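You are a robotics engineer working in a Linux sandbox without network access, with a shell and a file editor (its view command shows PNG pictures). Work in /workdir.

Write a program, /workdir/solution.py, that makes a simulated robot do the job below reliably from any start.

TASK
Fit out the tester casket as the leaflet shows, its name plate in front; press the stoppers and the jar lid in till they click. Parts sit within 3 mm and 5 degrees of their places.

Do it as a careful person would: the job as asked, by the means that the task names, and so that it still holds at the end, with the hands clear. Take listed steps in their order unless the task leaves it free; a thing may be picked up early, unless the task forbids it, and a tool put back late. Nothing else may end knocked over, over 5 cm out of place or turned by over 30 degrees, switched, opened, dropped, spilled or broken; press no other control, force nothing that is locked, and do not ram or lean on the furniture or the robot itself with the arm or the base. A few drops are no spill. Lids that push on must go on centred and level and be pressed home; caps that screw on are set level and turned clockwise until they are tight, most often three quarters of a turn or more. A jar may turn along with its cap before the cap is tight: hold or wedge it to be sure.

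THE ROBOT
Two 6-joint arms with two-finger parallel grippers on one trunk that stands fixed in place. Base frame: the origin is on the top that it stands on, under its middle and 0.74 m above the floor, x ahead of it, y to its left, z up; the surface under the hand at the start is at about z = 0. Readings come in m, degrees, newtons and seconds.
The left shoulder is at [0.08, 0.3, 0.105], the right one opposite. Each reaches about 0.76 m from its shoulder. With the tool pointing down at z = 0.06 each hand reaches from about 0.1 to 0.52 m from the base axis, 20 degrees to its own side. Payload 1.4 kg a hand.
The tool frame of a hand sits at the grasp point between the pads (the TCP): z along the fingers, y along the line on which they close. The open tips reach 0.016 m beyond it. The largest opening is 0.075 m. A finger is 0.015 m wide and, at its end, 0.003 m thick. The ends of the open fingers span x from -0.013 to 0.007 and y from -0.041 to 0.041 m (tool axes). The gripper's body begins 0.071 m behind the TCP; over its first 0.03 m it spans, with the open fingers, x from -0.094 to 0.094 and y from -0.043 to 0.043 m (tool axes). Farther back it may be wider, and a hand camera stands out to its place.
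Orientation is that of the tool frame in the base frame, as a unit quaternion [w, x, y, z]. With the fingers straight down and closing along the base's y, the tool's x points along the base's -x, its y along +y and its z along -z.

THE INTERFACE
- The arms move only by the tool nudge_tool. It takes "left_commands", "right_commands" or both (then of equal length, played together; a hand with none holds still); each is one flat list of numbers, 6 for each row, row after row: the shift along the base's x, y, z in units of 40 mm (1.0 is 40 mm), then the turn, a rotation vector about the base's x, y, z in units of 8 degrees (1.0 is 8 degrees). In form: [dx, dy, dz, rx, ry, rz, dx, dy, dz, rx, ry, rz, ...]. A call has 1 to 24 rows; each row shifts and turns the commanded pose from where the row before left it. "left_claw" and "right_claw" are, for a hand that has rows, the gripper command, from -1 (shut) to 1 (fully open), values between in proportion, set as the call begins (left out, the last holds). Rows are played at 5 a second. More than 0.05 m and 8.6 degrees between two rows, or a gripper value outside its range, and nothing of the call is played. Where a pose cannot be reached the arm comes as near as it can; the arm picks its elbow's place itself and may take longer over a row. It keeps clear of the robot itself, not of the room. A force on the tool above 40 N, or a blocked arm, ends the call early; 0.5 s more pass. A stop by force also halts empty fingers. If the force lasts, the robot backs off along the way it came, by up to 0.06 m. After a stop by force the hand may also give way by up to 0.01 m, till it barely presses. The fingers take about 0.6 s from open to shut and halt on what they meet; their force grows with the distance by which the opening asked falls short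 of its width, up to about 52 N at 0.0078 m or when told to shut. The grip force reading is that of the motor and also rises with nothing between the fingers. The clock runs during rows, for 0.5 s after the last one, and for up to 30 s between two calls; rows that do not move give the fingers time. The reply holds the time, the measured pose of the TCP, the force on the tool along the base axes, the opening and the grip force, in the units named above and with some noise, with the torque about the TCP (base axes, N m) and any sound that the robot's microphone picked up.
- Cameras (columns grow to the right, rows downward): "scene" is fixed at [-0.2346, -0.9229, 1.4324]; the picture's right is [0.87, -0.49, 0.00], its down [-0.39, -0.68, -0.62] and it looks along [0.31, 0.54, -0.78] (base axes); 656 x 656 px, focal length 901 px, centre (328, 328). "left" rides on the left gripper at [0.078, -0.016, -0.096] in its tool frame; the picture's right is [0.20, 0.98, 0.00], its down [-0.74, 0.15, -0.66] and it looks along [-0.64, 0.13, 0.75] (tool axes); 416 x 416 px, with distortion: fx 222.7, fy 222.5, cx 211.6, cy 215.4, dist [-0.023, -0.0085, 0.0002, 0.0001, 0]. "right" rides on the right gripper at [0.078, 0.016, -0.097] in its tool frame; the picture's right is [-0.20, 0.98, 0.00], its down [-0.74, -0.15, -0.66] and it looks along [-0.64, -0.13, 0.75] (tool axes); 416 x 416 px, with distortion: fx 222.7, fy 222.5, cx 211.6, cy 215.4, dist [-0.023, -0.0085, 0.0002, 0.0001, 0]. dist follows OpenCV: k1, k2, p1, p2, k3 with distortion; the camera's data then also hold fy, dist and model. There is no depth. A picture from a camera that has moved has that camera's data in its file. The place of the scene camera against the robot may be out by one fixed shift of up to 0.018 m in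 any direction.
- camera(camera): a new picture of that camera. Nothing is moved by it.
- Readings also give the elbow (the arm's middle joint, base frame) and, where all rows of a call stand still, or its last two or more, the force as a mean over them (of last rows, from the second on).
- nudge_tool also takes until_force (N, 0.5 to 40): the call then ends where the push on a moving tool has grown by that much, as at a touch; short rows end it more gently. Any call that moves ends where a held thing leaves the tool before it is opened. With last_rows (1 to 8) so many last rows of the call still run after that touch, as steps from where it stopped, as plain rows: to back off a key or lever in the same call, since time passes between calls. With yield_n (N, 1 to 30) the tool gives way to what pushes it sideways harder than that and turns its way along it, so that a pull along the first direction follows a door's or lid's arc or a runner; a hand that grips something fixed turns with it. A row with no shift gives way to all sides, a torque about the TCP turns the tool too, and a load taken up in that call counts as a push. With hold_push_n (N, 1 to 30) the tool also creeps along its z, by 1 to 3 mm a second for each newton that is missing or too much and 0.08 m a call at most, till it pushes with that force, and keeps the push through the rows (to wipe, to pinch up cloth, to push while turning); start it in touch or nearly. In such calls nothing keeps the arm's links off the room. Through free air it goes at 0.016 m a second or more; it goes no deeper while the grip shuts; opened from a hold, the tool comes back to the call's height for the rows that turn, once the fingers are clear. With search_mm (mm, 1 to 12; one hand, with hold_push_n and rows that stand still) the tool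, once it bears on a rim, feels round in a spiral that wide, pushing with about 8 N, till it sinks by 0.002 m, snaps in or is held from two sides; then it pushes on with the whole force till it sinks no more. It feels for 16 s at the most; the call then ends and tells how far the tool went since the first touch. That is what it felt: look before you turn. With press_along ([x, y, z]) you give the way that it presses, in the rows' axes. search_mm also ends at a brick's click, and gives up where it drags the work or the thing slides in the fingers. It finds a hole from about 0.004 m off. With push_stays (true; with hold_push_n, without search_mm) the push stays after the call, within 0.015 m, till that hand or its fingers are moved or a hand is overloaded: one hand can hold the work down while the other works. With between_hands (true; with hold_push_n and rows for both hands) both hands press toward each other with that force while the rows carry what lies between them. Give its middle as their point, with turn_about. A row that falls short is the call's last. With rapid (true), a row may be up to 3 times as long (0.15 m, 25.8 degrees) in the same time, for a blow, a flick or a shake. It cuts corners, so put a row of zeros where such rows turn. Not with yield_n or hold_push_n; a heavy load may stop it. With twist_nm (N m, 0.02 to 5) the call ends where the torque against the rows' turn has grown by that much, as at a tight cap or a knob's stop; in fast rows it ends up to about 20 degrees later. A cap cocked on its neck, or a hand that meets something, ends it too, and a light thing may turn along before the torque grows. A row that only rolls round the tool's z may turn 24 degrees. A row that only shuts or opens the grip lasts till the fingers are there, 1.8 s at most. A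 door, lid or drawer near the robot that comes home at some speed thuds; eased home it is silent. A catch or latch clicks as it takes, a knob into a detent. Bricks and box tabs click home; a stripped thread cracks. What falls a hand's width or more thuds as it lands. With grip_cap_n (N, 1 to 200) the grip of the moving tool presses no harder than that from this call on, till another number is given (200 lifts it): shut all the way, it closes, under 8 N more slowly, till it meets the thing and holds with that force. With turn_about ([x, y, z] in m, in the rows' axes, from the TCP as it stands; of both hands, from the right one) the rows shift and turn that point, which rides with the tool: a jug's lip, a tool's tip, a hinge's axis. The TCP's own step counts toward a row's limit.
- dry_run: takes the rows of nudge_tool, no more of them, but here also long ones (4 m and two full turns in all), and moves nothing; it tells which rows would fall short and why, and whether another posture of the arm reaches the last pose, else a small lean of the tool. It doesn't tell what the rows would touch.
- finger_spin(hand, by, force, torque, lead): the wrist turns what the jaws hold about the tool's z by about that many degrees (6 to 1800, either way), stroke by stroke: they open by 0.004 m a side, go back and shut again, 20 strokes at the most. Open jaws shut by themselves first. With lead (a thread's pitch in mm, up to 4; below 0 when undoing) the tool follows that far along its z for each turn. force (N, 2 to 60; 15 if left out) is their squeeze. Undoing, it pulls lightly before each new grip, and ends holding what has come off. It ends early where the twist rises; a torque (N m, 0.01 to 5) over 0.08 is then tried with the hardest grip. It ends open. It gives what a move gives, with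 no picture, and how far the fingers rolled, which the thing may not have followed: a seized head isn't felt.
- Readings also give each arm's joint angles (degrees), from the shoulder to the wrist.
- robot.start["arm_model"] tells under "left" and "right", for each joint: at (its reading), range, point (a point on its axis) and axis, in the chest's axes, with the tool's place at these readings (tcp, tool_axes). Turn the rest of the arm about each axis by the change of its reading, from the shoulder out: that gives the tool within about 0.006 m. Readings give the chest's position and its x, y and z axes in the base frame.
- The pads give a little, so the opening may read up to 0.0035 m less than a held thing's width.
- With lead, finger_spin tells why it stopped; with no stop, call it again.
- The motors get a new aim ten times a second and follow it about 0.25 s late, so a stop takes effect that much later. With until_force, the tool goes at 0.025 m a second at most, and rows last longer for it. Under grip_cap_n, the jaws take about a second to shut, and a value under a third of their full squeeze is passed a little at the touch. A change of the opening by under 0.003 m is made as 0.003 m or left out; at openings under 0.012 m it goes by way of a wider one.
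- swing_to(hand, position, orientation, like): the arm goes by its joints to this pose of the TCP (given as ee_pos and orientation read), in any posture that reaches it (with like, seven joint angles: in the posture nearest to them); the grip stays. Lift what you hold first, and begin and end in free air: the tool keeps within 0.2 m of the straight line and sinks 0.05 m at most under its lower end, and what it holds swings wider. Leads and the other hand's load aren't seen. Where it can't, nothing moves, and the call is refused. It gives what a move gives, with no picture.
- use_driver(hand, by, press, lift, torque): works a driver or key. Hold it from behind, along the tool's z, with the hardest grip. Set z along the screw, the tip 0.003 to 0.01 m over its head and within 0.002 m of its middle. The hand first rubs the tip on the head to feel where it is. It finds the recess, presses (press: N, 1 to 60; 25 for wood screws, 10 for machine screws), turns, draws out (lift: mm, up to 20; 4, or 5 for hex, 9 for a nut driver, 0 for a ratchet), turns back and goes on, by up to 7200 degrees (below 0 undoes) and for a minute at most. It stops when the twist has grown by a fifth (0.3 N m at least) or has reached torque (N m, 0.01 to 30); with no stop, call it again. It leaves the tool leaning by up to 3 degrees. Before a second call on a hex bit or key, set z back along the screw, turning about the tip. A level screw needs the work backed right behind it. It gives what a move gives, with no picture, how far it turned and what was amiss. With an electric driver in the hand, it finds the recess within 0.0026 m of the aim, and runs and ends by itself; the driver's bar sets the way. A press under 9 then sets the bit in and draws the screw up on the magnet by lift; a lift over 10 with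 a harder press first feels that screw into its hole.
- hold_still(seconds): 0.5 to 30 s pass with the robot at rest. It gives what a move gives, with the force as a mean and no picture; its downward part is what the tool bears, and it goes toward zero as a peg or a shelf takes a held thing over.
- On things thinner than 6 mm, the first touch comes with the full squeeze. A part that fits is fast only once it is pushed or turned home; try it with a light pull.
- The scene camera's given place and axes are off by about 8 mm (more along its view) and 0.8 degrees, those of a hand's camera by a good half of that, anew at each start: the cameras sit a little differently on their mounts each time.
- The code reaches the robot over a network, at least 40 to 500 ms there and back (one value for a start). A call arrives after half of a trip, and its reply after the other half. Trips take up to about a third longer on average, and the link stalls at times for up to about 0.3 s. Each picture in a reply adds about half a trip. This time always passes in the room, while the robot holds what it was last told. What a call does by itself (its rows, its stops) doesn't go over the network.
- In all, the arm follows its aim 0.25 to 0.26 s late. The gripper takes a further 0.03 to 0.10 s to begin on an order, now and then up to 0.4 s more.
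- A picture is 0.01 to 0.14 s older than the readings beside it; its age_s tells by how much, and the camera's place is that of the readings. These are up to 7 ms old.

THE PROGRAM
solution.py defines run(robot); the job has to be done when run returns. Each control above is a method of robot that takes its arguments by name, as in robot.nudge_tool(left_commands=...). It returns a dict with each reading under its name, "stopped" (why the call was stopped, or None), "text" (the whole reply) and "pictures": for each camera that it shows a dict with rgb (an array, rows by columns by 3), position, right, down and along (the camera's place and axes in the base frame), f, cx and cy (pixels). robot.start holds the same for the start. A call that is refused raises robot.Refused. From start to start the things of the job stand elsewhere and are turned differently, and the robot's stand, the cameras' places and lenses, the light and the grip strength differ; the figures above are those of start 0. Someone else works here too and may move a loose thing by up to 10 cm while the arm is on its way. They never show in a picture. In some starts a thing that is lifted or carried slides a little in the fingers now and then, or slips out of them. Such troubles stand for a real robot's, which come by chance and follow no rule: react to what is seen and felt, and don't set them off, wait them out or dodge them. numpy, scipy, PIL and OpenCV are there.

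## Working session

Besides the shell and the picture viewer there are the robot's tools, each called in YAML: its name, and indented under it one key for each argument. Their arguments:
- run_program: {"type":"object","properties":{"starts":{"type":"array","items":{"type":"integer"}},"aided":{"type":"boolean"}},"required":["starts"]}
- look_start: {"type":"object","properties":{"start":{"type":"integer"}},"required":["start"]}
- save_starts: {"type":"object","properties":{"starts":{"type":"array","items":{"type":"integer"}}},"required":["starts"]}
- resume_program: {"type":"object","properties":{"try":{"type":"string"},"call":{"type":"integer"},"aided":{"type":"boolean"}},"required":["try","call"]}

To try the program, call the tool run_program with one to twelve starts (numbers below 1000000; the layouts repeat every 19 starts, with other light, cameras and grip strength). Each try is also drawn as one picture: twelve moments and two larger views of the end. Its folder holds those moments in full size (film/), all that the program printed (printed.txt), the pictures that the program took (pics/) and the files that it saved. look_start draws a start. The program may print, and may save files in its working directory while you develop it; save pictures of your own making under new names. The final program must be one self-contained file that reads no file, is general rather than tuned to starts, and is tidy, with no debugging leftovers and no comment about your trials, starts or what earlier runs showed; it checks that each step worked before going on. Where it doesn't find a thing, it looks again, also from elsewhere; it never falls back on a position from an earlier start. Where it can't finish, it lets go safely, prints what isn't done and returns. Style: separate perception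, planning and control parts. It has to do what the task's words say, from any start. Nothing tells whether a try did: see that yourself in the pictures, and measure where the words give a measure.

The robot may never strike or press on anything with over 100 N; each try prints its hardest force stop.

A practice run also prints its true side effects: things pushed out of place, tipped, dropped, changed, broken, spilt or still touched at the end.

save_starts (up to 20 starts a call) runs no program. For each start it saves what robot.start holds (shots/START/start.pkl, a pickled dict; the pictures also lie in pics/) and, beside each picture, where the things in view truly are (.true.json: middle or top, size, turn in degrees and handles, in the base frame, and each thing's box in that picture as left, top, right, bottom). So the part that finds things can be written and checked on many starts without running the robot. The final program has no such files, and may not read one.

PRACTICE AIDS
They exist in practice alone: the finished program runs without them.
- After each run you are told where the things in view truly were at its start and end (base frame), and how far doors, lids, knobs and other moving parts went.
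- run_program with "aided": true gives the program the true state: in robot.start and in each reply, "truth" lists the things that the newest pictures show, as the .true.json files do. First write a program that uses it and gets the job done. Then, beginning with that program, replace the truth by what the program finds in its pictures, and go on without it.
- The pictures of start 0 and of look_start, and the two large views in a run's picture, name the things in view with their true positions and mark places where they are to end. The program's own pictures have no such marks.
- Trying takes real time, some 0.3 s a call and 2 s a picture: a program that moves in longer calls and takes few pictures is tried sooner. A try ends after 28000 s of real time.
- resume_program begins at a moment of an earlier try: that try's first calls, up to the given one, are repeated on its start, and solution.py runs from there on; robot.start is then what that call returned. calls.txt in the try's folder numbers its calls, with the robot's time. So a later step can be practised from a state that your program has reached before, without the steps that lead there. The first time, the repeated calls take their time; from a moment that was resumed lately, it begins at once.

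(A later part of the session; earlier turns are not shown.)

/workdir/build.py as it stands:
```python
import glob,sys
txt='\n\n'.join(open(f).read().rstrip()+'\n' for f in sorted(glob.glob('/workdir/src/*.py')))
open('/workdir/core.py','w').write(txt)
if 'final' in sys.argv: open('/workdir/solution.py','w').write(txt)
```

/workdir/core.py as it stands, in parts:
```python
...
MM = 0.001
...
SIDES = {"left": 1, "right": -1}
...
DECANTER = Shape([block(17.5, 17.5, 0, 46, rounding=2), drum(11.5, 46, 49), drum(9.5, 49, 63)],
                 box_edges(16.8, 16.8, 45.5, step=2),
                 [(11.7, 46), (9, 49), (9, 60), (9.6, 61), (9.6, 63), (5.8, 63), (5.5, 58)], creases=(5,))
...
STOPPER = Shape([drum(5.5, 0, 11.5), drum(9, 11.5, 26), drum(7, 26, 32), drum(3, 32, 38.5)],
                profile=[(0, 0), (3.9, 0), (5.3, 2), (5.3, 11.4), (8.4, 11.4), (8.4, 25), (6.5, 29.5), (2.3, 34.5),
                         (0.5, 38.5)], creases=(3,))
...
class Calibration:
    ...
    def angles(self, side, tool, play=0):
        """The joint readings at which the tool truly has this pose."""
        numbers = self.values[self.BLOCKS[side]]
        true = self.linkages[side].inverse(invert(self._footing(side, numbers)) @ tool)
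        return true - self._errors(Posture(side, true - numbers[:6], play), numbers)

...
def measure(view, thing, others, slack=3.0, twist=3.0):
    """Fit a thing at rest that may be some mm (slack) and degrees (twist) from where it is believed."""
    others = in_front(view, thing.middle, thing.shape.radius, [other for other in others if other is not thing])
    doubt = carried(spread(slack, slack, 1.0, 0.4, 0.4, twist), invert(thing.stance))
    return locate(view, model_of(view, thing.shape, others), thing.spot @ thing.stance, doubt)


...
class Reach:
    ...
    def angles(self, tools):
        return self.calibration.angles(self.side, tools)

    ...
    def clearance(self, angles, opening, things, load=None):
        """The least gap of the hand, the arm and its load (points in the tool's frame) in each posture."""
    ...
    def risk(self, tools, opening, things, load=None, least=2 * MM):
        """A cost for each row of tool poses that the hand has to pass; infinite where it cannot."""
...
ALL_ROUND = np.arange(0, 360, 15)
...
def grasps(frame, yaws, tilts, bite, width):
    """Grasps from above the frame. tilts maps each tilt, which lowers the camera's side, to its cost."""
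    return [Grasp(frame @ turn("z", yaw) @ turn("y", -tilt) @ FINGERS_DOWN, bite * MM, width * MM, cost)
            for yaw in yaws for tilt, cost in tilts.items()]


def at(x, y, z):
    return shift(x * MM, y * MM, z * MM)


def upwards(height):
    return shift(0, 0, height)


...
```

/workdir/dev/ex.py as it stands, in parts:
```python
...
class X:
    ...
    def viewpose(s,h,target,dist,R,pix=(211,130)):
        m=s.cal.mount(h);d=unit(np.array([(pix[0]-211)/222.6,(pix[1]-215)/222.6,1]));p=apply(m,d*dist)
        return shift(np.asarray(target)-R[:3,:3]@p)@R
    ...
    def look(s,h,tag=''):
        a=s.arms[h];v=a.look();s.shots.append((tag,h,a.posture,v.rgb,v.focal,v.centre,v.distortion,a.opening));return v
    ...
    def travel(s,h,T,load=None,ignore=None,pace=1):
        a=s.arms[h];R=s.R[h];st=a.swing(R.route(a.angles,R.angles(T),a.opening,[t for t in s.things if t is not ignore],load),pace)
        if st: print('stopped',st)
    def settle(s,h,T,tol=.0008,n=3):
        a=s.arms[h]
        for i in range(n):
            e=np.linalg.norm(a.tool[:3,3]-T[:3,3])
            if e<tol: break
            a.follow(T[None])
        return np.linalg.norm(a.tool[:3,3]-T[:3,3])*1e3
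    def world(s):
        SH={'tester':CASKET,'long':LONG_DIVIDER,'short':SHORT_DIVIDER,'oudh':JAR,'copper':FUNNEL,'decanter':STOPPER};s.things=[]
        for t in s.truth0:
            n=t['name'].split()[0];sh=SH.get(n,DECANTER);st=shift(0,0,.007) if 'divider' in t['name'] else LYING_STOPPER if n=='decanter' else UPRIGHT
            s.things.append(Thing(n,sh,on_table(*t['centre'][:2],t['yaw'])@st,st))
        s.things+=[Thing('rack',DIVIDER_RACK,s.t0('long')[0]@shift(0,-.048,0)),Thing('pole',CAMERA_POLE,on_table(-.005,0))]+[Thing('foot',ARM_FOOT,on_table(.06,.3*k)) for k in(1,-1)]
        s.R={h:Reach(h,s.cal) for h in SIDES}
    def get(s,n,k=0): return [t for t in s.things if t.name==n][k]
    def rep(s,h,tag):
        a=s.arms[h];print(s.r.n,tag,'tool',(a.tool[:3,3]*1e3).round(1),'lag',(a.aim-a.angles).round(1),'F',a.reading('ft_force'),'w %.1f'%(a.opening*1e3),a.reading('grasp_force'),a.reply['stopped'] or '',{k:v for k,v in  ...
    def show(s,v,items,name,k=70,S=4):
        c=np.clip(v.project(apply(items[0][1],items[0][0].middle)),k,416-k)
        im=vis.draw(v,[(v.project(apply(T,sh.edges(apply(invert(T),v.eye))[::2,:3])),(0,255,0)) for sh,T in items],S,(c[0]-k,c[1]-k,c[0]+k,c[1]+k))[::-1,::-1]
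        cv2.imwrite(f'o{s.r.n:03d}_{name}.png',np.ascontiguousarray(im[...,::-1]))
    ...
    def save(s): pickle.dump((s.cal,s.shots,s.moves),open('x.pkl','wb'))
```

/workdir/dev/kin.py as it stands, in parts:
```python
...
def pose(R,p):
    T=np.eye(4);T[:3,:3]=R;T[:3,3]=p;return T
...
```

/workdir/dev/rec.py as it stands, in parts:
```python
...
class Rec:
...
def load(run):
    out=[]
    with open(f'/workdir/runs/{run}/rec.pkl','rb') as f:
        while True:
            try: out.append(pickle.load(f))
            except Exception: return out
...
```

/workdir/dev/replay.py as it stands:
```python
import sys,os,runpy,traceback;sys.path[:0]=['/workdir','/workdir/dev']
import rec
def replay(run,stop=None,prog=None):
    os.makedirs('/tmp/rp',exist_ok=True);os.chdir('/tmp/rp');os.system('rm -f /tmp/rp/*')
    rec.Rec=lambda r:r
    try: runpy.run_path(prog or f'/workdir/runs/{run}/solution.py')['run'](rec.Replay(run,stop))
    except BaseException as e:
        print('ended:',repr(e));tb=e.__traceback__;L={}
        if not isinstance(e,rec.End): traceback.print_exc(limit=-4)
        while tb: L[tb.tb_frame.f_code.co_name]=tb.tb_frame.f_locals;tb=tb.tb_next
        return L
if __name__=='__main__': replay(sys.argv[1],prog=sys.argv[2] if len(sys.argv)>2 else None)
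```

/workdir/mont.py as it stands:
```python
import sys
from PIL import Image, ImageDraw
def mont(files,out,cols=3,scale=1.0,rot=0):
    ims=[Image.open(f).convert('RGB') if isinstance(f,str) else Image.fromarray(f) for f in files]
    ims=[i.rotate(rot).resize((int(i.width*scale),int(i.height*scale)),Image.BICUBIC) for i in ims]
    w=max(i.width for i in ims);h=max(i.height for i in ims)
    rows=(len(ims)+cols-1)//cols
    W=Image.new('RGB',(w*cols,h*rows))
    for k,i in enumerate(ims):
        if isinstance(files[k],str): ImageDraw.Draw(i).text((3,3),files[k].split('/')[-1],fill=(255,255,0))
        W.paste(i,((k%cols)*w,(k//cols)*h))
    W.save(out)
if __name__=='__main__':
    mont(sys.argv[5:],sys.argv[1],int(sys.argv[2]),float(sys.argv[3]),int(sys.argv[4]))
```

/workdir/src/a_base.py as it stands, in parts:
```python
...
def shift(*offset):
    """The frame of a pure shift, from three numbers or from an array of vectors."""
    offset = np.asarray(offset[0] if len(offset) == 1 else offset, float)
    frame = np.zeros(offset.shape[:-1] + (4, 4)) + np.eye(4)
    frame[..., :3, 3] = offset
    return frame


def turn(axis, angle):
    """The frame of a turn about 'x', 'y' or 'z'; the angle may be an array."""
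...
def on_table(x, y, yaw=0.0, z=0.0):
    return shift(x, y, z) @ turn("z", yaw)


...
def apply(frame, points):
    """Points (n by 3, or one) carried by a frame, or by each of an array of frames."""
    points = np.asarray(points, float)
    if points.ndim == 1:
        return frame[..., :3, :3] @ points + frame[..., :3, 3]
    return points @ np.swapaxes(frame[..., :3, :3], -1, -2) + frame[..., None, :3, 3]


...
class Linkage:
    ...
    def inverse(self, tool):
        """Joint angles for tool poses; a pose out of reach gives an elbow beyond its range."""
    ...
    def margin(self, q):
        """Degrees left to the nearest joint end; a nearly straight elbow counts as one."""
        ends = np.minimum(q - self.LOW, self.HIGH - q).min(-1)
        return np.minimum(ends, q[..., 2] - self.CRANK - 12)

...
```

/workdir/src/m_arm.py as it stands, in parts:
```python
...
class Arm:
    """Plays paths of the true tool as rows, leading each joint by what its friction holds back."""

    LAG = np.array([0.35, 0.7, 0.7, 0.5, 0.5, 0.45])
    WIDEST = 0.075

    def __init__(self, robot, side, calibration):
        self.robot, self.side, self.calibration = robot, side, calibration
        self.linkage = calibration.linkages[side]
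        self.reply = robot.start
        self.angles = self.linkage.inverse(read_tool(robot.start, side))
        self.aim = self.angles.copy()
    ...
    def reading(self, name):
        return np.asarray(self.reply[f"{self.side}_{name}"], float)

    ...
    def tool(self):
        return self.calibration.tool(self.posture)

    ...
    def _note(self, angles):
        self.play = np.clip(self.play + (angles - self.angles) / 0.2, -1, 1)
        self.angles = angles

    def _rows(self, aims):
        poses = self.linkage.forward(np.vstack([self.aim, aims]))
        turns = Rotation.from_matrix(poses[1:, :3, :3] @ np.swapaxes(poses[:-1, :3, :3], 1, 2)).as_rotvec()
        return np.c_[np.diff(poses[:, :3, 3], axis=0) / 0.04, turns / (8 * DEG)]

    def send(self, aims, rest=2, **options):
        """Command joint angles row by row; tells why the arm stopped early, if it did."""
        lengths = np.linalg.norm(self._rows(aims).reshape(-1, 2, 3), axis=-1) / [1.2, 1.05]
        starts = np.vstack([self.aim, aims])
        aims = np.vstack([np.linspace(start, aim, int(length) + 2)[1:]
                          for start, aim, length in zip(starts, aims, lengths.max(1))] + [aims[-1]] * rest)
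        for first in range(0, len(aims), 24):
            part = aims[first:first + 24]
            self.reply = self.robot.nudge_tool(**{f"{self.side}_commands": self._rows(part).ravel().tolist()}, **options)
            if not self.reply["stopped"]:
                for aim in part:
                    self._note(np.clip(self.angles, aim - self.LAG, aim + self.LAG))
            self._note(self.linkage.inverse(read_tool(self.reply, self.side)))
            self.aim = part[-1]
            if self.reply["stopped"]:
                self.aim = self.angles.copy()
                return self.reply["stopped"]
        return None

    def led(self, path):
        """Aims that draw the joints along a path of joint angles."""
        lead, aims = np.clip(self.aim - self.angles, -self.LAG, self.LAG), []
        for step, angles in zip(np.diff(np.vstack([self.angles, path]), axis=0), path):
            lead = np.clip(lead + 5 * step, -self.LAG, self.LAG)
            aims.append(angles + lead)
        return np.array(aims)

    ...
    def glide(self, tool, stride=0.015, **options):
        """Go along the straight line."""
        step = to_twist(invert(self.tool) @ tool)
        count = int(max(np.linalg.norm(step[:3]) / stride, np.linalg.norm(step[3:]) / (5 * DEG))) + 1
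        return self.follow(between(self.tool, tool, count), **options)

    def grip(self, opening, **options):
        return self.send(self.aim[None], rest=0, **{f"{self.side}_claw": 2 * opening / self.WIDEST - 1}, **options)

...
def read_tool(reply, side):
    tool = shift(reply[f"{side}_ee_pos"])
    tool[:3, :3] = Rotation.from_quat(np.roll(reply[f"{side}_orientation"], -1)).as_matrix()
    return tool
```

```bash
cd /workdir; python3 mont.py v/a.png 5 0.6 0 $(ls runs/009_start7/o*.png | tail -9); cd dev; python3 - <<'E'
import rec
L=rec.load('009_start7')
for i,(n,kw,r) in enumerate(L):
    ex={k:v for k,v in r.items() if k not in L[0][2] and 'joints allow' not in k and 'mean force' not in k}
    if n!='camera' and (ex or r.get('stopped') or 73<i<88): print(i,n,len(kw.get('right_commands',[]))//6,ex,r['stopped'],r['right_ee_pos'],r['right_joint angles'])
print(L[80][2]['text'])
E
```

```text
74 nudge_tool 3 {} None [0.1843, -0.0851, 0.086] [96.3, -5.1, 0.0, 137.3, 51.5, 134.3, -79.4]
75 nudge_tool 1 {} None [0.1843, -0.0852, 0.0858] [96.3, -5.0, 0.0, 137.3, 51.5, 134.3, -79.4]
76 nudge_tool 3 {} None [0.1844, -0.0852, 0.0858] [96.3, -5.0, 0.0, 137.3, 51.5, 134.3, -79.4]
77 nudge_tool 6 {'right hand out of reach, approached as far as the arm can': "row 2 (row 2: the arm would meet the robot's body; short by 0.01 m and 0.0 degrees)"} None [0.1791, -0.0844, 0.102] [97.7, -6.4, 0.0, 134.4, 56.7, 134.3, -77.5]
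78 nudge_tool 1 {} None [0.1791, -0.0839, 0.1031] [97.7, -6.5, 0.0, 134.3, 56.8, 134.3, -77.6]
79 nudge_tool 24 {} None [0.1923, -0.1114, 0.0809] [57.2, 1.1, 0.0, 113.5, 65.9, 98.8, 22.6]
80 nudge_tool 9 {} None [0.2145, -0.0773, 0.1003] [46.3, 4.5, 0.0, 105.8, 69.2, 87.7, 54.3]
82 nudge_tool 5 {} None [0.2158, -0.0797, 0.0714] [45.9, 5.0, 0.0, 111.9, 62.2, 88.1, 54.3]
83 nudge_tool 3 {} None [0.2147, -0.0798, 0.0729] [46.1, 4.7, 0.0, 111.9, 62.4, 88.1, 54.3]
84 nudge_tool 3 {} None [0.2148, -0.0797, 0.0729] [46.1, 4.7, 0.0, 111.9, 62.4, 88.1, 54.3]
85 nudge_tool 3 {} None [0.2148, -0.0796, 0.073] [46.1, 4.7, 0.0, 111.8, 62.4, 88.1, 54.3]
86 nudge_tool 1 {} None [0.2148, -0.0799, 0.0737] [46.1, 4.5, 0.0, 111.8, 62.5, 88.1, 54.3]
87 nudge_tool 3 {} None [0.2149, -0.0798, 0.0738] [46.1, 4.5, 0.0, 111.8, 62.5, 88.1, 54.3]
time_s: 129.4
left_ee_pos: [0.1984, 0.4605, 0.1407]
left_orientation: [-0.004, -0.431, 0.902, 0.008]
left_ft_force: [0.9, 1.2, -0.7]
left_mean force: [0.39, 0.62, 0.13]
left_wrist_torque: [-0.03, 0.02, 0.0]
left_grip_width: 0.075
left_grasp_force: 0.0
left_joint angles: [-48.9, -3.5, 0.0, 104.5, 79.1, 91.0, 2.2]
left_elbow: [0.063, 0.303, 0.3691]
right_ee_pos: [0.2145, -0.0773, 0.1003]
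right_orientation: [-0.013, 0.07, 0.997, 0.016]
right_ft_force: [-2.8, -1.9, -1.9]
right_mean force: [-3.5, -3.38, -2.54]
right_wrist_torque: [-0.02, -0.05, 0.06]
right_grip_width: 0.0401
right_grasp_force: 0.0
right_joint angles: [46.3, 4.5, 0.0, 105.8, 69.2, 87.7, 54.3]
right_elbow: [0.0879, -0.2711, 0.3679]
right joints allow a turn about the tool's z of: [60.0, -180.0]
chest position: [-0.0001, -0.0001, 0.1052]
chest axes: [[1.0, 0.0, 0.0], [0.0, 1.0, 0.0], [0.0, 0.0, 1.0]]
```

View /workdir/v/a.png

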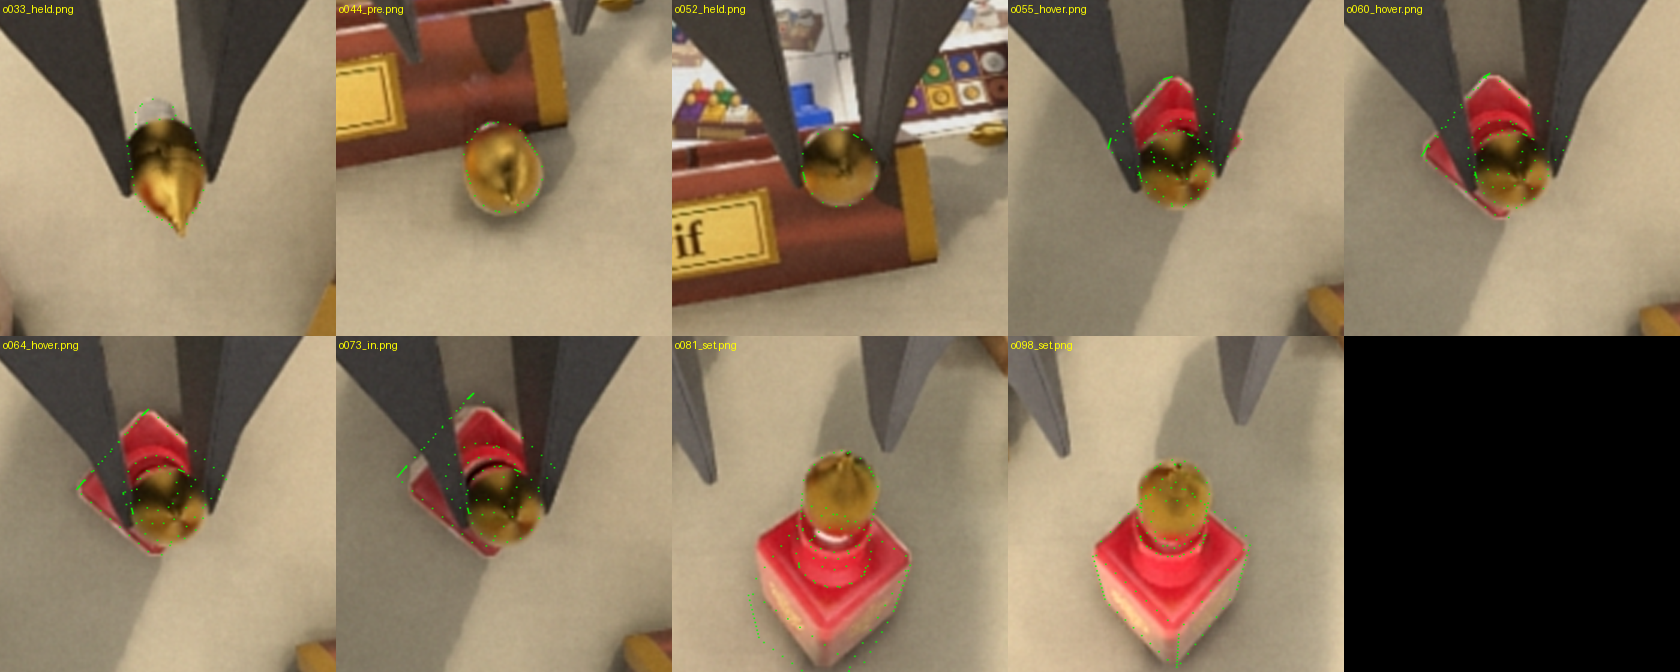

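```bash
cd /workdir
python3 - <<'E'
s=open('src/m_arm.py').read()
a=s.index("            if not self.reply[\"stopped\"]:");b=s.index("    def led(")
s=s[:a]+'''            fault = self.reply["stopped"] or next((key for key in self.reply if "out of reach" in key), None)
            for aim in () if fault else part:
                self._note(np.clip(self.angles, aim - self.LAG, aim + self.LAG))
            self._note(self.linkage.inverse(read_tool(self.reply, self.side)))
            self.aim = part[-1]
            if fault:
                self.take_up()
                return fault
        return None

    def take_up(self):
        """After a call that ended elsewhere than planned, command the arm to where it is."""
        self.aim = self.angles.copy()
        try:
            self.reply = self.robot.swing_to(
                hand=self.side, position=self.reading("ee_pos").tolist(),
                orientation=self.reading("orientation").tolist(), like=self.reading("joint angles").tolist())
        except self.robot.Refused:
            return
        self._note(self.linkage.inverse(read_tool(self.reply, self.side)))

'''+s[b:]
s=s.replace("LAG = np.array([0.35, 0.7, 0.7, 0.5, 0.5, 0.45])","LAG = np.array([0.28, 0.65, 0.62, 0.45, 0.45, 0.42])")
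open('src/m_arm.py','w').write(s)
E
python3 build.py
cat > solution.py <<'E'
import sys; sys.path.insert(0,'/workdir/dev')
from ex import *
def run(robot):
    r=rec.Rec(robot);r.start=dict(r.start,truth=rec.load('009_start7')[0][2]['truth']);x=X(r);x.cal=pickle.load(open('/workdir/runs/009_start7/x.pkl','rb'))[0];x.arms={h:Arm(r,h,x.cal) for h in SIDES};x.world()
    h='right';a=x.arms[h];R=x.R[h];a.take_up();x.rep(h,'resync')
    d=x.get('red');d.pose=on_table(.203,-.087,30);st=x.get('decanter',1);st.pose=d.pose@at(0,0,60);others=[t for t in x.things if t not in(st,d)]
    a.glide(upwards(.03)@shift(.01,-.01,0)@a.tool);x.rep(h,'up');a.grip(.04)
    G=grasps(at(0,0,18),ALL_ROUND,{0:0},5,18);c=R.risk(np.array([[st.pose@g.tool,upwards(.035)@st.pose@g.tool] for g in G]),.04,others);g=G[c.argmin()]
    x.travel(h,upwards(.035)@st.pose@g.tool);v=x.look(h);d.pose=measure(v,d,x.things,3,4).pose;st.pose=shift(apply(d.pose,[0,0,.06])-st.pose[:3,3])@st.pose;x.show(v,[(STOPPER,st.pose),(DECANTER,d.pose)],'set')
    T=st.pose@g.tool;a.glide(T,.008);x.settle(h,T);a.grip(0,grip_cap_n=200);a.send(a.aim[None]);x.rep(h,'gripped');T=a.tool
    for dz in(5,10,15,20,25,30,35,40):
        a.send(R.angles(upwards(-dz*MM)@T)[None]);x.rep(h,'press')
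        if a.tool[2,3]<T[2,3]-.007: break
    a.send(a.angles[None]);a.grip(.04);a.send(a.aim[None]);a.glide(upwards(.035)@T);v=x.look(h);d.pose=measure(v,d,x.things,2,2).pose;x.show(v,[(STOPPER,d.pose@at(0,0,51.6)),(DECANTER,d.pose)],'set')
    x.travel(h,x.viewpose(h,d.middle+[0,0,.03],.14,hand(57,-42),(211,150)));v=x.look(h);x.show(v,[(STOPPER,d.pose@at(0,0,51.6)),(DECANTER,d.pose)],'side')
    T=x.viewpose(h,[.116,.121,.01],.14,hand(80,-46),(211,150));T[2,3]=max(T[2,3],.022);print(T[:3,3])
    x.travel(h,shift(.3,-.3,.12)@hand(0));x.save()
    rng=np.random.default_rng(0);D=[];L=a.linkage
    print(r.dry_run(right_commands=a._rows(np.array([[100,-6,134,57,-44,77.]])).ravel().tolist()))
    for n in range(700):
        while True:
            if n%3: T=shift(rng.uniform(0,.25),rng.uniform(-.15,.15),rng.uniform(.02,.15))
            else: T=shift(rng.uniform(.0,.22),rng.uniform(-.42,-.18),rng.uniform(.02,.15))
            T=T@hand(rng.uniform(-180,180))@turn('y',rng.uniform(-45,45))@turn('x',rng.uniform(-20,20));q=L.inverse(T)
            if L.margin(q)>3 and abs(q[0])<120 and -.03<R.clearance(q[None],.04,[t for t in x.things if t.name in('pole','foot')])[0]<.03+(n%4==0): break
        aims=np.linspace(a.aim,q,9)[1:]
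        try: t=robot.dry_run(right_commands=a._rows(aims).ravel().tolist())
        except robot.Refused as e: print(e);continue
        D.append((aims,t['text']))
    pickle.dump(D,open('dry.pkl','wb'))
E
```

```text
(no output)
```

resume_program:
  try: "009_start7"
  call: 76
  aided: true

```text
start 7: the program ran to its end; ended at 208 s after 728 calls; force stops 0; side effects: none; picture: runs/010_start7/film.png
truly, at the start (base frame, m): tester casket middle [0.34, -0.002, 0.021], turned -91.0 degrees; long divider middle [0.468, -0.289, 0.022], turned -95.0 degrees; short divider middle [0.424, -0.233, 0.022], turned -95.0 degrees; short divider middle [0.416, -0.337, 0.022], turned -95.0 degrees; short divider middle [0.372, -0.281, 0.022], turned -95.0 degrees; red decanter middle [0.197, -0.089, 0.032], turned 41.0 degrees; green decanter middle [0.232, -0.205, 0.032], turned 162.0 degrees; blue decanter middle [0.453, 0.003, 0.032], turned -175.0 degrees; purple decanter middle [0.385, 0.184, 0.032], turned 161.0 degrees; yellow decanter middle [0.282, 0.266, 0.032], turned 140.0 degrees; white decanter middle [0.494, 0.236, 0.032], turned 47.0 degrees; oudh jar middle [0.243, 0.133, 0.028], turned -97.0 degrees; copper funnel middle [0.452, 0.38, 0.028], turned 117.0 degrees; decanter stopper middle [0.474, -0.126, 0.009], turned -86.0 degrees; decanter stopper middle [0.229, -0.032, 0.009], turned 133.0 degrees; decanter stopper middle [0.527, -0.356, 0.009], turned 84.0 degrees
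truly, at the end (base frame, m): tester casket middle [0.327, 0.056, 0.021], turned -90.0 degrees; long divider middle [0.468, -0.289, 0.022], turned -95.0 degrees; short divider middle [0.424, -0.233, 0.022], turned -95.0 degrees; short divider middle [0.416, -0.337, 0.022], turned -95.0 degrees; short divider middle [0.372, -0.281, 0.022], turned -95.0 degrees; red decanter middle [0.199, -0.089, 0.032], turned 41.0 degrees; green decanter middle [0.232, -0.205, 0.032], turned 162.0 degrees; blue decanter middle [0.453, 0.003, 0.032], turned -175.0 degrees; purple decanter middle [0.385, 0.184, 0.032], turned 161.0 degrees; yellow decanter middle [0.282, 0.266, 0.032], turned 140.0 degrees; white decanter middle [0.494, 0.236, 0.032], turned 47.0 degrees; oudh jar middle [0.243, 0.133, 0.028], turned -97.0 degrees; copper funnel middle [0.452, 0.38, 0.028], turned 117.0 degrees; decanter stopper middle [0.474, -0.126, 0.009], turned -86.0 degrees; decanter stopper middle [0.198, -0.089, 0.069], turned -160.0 degrees; decanter stopper middle [0.527, -0.356, 0.009], turned 84.0 degrees
76.0 degrees; no clear posture reaches the last pose from here; it does with the tool turned by [11.0, -1.0, 10.0] degrees about the base axes)', 'truth': [{'name': 'tester casket', 'centre': [0.327, 0.056, 0.021], 'size': [0.186, 0.102, 0.041], 'yaw': -90.0, 'tilt': 0, 'foot_top_z': [0.0, 0.041]}, {'name': 'long divider', 'centre': [0.468, -0.289, 0.022], 'size': [0.171, 0.004, 0.03], 'yaw': -95.0, 'tilt': 0, 'foot_top_z': [0.007, 0.037]}, {'name': 'short divider', 'centre': [0.424, -0.233, 0.022], 'size': [0.087, 0.004, 0.03], 'yaw': -95.0, 'tilt': 0, 'foot_top_z': [0.007, 0.037]}, {'name': 'short divider', 'centre': [0.416, -0.337, 0.022], 'size': [0.087, 0.004, 0.03], 'yaw': -95.0, 'tilt':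 0, 'foot_top_z': [0.007, 0.037]}, {'name': 'short divider', 'centre': [0.372, -0.281, 0.022], 'size': [0.087, 0.004, 0.03], 'yaw': -95.0, 'tilt': 0, 'foot_top_z': [0.007, 0.037]}, {'name': 'red decanter', 'centre': [0.199, -0.089, 0.032], 'size': [0.035, 0.035, 0.063], 'yaw': 41.0, 'tilt': 0, 'foot_top_z': [0.0, 0.063]}, {'name': 'green decanter', 'centre': [0.232, -0.205, 0.032], 'size': [0.035, 0.035, 0.063], 'yaw': 162.0, 'tilt': 0, 'foot_top_z': [0.0, 0.063]}, {'name': 'blue decanter', 'centre': [0.453, 0.003, 0.032], 'size': [0.035, 0.035, 0.063], 'yaw': -175.0, 'tilt': 0, 'foot_top_z': [0.0, 0.063]}, {'name': 'purple decanter', 'centre': [0.385, 0.184, 0.032], 'size': [0.035, 0.035, 0.063], 'yaw': 161.0, 'tilt': 0, 'foot_top_z': [0.0, 0.063]}, {'name': 'yellow decanter', 'centre': [0.282, 0.266, 0.032], 'size': [0.035, 0.035, 0.063], 'yaw': 140.0, 'tilt': 0, 'foot_top_z': [0.0, 0.063]}, {'name': 'white decanter', 'centre': [0.494, 0.236, 0.032], 'size': [0.035, 0.035, 0.063], 'yaw': 47.0, 'tilt': 0, 'foot_top_z': [0.0, 0.063]}, {'name': 'oudh jar', 'centre': [0.243, 0.133, 0.028], 'size': [0.035, 0.035, 0.056], 'yaw': -97.0, 'tilt': 0, 'foot_top_z': [0.0, 0.056]}, {'name': 'copper funnel', 'centre': [0.452, 0.38, 0.028], 'size': [0.035, 0.035, 0.056], 'yaw': 117.0, 'tilt': 0, 'foot_top_z': [0.0, 0.056]}, {'name': 'decanter stopper', 'centre': [0.474, -0.126, 0.009], 'size': [0.018, 0.018, 0.034], 'yaw': -86.0, 'tilt': 90, 'foot_top_z': [0.0, 0.018]}, {'name': 'decanter stopper', 'centre': [0.198, -0.089, 0.069], 'size': [0.018, 0.018, 0.034], 'yaw': -160.0, 'tilt': 3, 'foot_top_z': [0.052, 0.087]}, {'name': 'decanter stopper', 'centre': [0.56, -0.291, 0.009], 'size': [0.018, 0.018, 0.034], 'yaw': 148.0, 'tilt': 90, 'foot_top_z': [0.0, 0.018]}], 'pictures': {}}
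```

```bash
cd /workdir; ls -la . src dev runs; wc -l src/*.py dev/*.py
```

```text
.:
total 108
drwxr-xr-x 10 agent agent  4096 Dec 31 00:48 .
drwxr-xr-x 22 root  root   4096 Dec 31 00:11 ..
drwxr-xr-x  2 agent agent  4096 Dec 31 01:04 __pycache__
-rw-r--r--  1 agent agent   218 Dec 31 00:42 build.py
-rw-r--r--  1 agent agent 46127 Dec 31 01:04 core.py
drwxr-xr-x  3 agent agent  4096 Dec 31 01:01 dev
-rw-r--r--  1 agent agent   732 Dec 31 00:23 mont.py
drwxr-xr-x  2 agent agent  4096 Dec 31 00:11 pics
drwxr-xr-x 12 agent agent  4096 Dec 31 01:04 runs
drwxr-xr-x 21 agent agent  4096 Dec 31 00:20 shots
-rw-r--r--  1 agent agent  2613 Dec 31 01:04 solution.py
drwxr-xr-x  2 agent agent  4096 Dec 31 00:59 src
drwxr-xr-x  3 agent agent  4096 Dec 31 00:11 start0
drwxr-xr-x  2 agent agent  4096 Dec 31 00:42 v

dev:
total 128
drwxr-xr-x  3 agent agent 4096 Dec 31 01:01 .
drwxr-xr-x 10 agent agent 4096 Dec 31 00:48 ..
drwxr-xr-x  2 agent agent 4096 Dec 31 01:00 __pycache__
-rw-r--r--  1 agent agent 2692 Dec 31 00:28 ctl.py
-rw-r--r--  1 agent agent 5478 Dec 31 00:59 ex.py
-rw-r--r--  1 agent agent 2681 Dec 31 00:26 kin.py
-rw-r--r--  1 agent agent 1714 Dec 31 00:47 rec.py
-rw-r--r--  1 agent agent  675 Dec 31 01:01 replay.py
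-rw-r--r--  1 agent agent  964 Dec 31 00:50 s1.py
-rw-r--r--  1 agent agent 1743 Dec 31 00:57 s10.py
-rw-r--r--  1 agent agent  728 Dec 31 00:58 s11.py
-rw-r--r--  1 agent agent 1201 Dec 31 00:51 s2.py
-rw-r--r--  1 agent agent  828 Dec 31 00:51 s3.py
-rw-r--r--  1 agent agent  954 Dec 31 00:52 s4.py
-rw-r--r--  1 agent agent  574 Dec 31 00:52 s5.py
-rw-r--r--  1 agent agent  655 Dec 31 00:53 s6.py
-rw-r--r--  1 agent agent 1116 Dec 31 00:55 s7.py
-rw-r--r--  1 agent agent  679 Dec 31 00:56 s8.py
-rw-r--r--  1 agent agent 1180 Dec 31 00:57 s9.py
-rw-r--r--  1 agent agent 1660 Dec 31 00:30 t1.py
-rw-r--r--  1 agent agent  649 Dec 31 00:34 t2.py
-rw-r--r--  1 agent agent 2157 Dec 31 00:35 t3.py
-rw-r--r--  1 agent agent 1638 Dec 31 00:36 t4.py
-rw-r--r--  1 agent agent 1590 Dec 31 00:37 t5.py
-rw-r--r--  1 agent agent 1154 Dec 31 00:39 t6.py
-rw-r--r--  1 agent agent  763 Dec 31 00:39 t7.py
-rw-r--r--  1 agent agent 1810 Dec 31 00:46 u1.py
-rw-r--r--  1 agent agent 2218 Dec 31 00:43 u2.py
-rw-r--r--  1 agent agent  754 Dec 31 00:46 u3.py
-rw-r--r--  1 agent agent 6309 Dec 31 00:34 vis.py

runs:
total 48
drwxr-xr-x 12 agent agent 4096 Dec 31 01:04 .
drwxr-xr-x 10 agent agent 4096 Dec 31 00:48 ..
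drwxr-xr-x  3 agent agent 4096 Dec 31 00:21 002_start1
drwxr-xr-x  4 agent agent 4096 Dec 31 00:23 003_start14
drwxr-xr-x  4 agent agent 4096 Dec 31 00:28 004_start14
drwxr-xr-x  4 agent agent 4096 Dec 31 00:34 005_start1
drwxr-xr-x  4 agent agent 4096 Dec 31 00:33 005_start7
drwxr-xr-x  4 agent agent 4096 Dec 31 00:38 006_start1
drwxr-xr-x  4 agent agent 4096 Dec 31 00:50 007_start7
drwxr-xr-x  4 agent agent 4096 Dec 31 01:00 008_start7
drwxr-xr-x  4 agent agent 4096 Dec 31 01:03 009_start7
drwxr-xr-x  4 agent agent 4096 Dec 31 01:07 010_start7

src:
total 72
drwxr-xr-x  2 agent agent 4096 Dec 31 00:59 .
drwxr-xr-x 10 agent agent 4096 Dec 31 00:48 ..
-rw-r--r--  1 agent agent 7184 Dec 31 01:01 a_base.py
-rw-r--r--  1 agent agent 8505 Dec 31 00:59 b_shapes.py
-rw-r--r--  1 agent agent 9413 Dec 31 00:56 c_vision.py
-rw-r--r--  1 agent agent 6124 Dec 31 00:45 d_calib.py
-rw-r--r--  1 agent agent 2707 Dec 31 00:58 e_bench.py
-rw-r--r--  1 agent agent 5421 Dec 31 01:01 g_plan.py
-rw-r--r--  1 agent agent 1044 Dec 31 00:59 h_grasp.py
-rw-r--r--  1 agent agent 5715 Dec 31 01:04 m_arm.py
  179 src/a_base.py
  144 src/b_shapes.py
  176 src/c_vision.py
  117 src/d_calib.py
   68 src/e_bench.py
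  101 src/g_plan.py
   33 src/h_grasp.py
  124 src/m_arm.py
   48 dev/ctl.py
   83 dev/ex.py
   53 dev/kin.py
   40 dev/rec.py
   12 dev/replay.py
   17 dev/s1.py
   21 dev/s10.py
   13 dev/s11.py
   23 dev/s2.py
   13 dev/s3.py
   13 dev/s4.py
    8 dev/s5.py
   11 dev/s6.py
   15 dev/s7.py
   11 dev/s8.py
   23 dev/s9.py
   30 dev/t1.py
   15 dev/t2.py
   32 dev/t3.py
   29 dev/t4.py
   22 dev/t5.py
   22 dev/t6.py
   13 dev/t7.py
   24 dev/u1.py
   29 dev/u2.py
   15 dev/u3.py
  109 dev/vis.py
 1686 total
```

```bash
cd /workdir; cut -c1-260 runs/010_start7/printed.txt | head -60; ls runs/010_start7
```

```text
4 resync tool [192.7 -81.8  84.5] lag [-0.1  0.  -0.  -0.1 -0.   0.1] F [-0.7 -0.5 -0.5] w 30.0 0.0  
5 up tool [202.6 -92.3 115.9] lag [-0.3 -0.3 -0.5  0.1 -0.5  0.4] F [-2.1  0.1 -1.5] w 30.0 0.0  
12 gripped tool [200.1 -86.3  87.9] lag [ 0.1  0.1  0.7 -0.6 -0.3 -0. ] F [0.4 0.1 1.5] w 16.1 52.0  
13 press tool [200.3 -86.3  87.8] lag [-0.   0.1  1.  -1.1  0.  -0. ] F [1.2 1.7 3. ] w 16.1 51.9  
14 press tool [200.  -86.5  86.7] lag [-0.   0.3  1.7 -2.   0.   0. ] F [2.3 1.8 7.2] w 16.0 52.1  
15 press tool [200.2 -86.7  84.9] lag [ 0.   0.9  1.9 -2.4  0.1 -0. ] F [ 1.9  2.4 10.1] w 16.0 51.4  
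16 press tool [200.  -86.5  84.1] lag [-0.1  1.2  2.6 -3.3  0.1  0.1] F [ 2.9  0.8 12.3] w 16.0 52.3  
17 press tool [199.5 -86.3  83.2] lag [ 0.1  1.8  3.  -3.9 -0.3 -0.1] F [ 2.1 -0.3 15.2] w 16.0 52.1  
18 press tool [199.4 -86.6  82.1] lag [ 0.1  2.5  3.2 -4.4 -0.2 -0.1] F [ 2.3 -1.6 18.1] w 16.0 52.3  
19 press tool [199.5 -86.4  78.7] lag [ 0.1  2.8  3.4 -4.7 -0.3  0. ] F [ 2.2 -0.7 18.7] w 16.0 52.3  {'heard': 'snap'}
[0.114 0.11  0.048]
{'stopped': None, 'text': 'right hand would fall short: row 1 (row 1: joint 6 at its end (1 is at the shoulder); short by 0.111 m and 76.0 degrees; no clear posture reaches the last pose from here; it does with the tool turned by [11.0, -1.0, 10.0] degrees abo
calls.txt
dry.pkl
film
film.png
o009_set.png
o024_set.png
o026_side.png
pics
printed.txt
rec.pkl
solution.py
x.pkl
```

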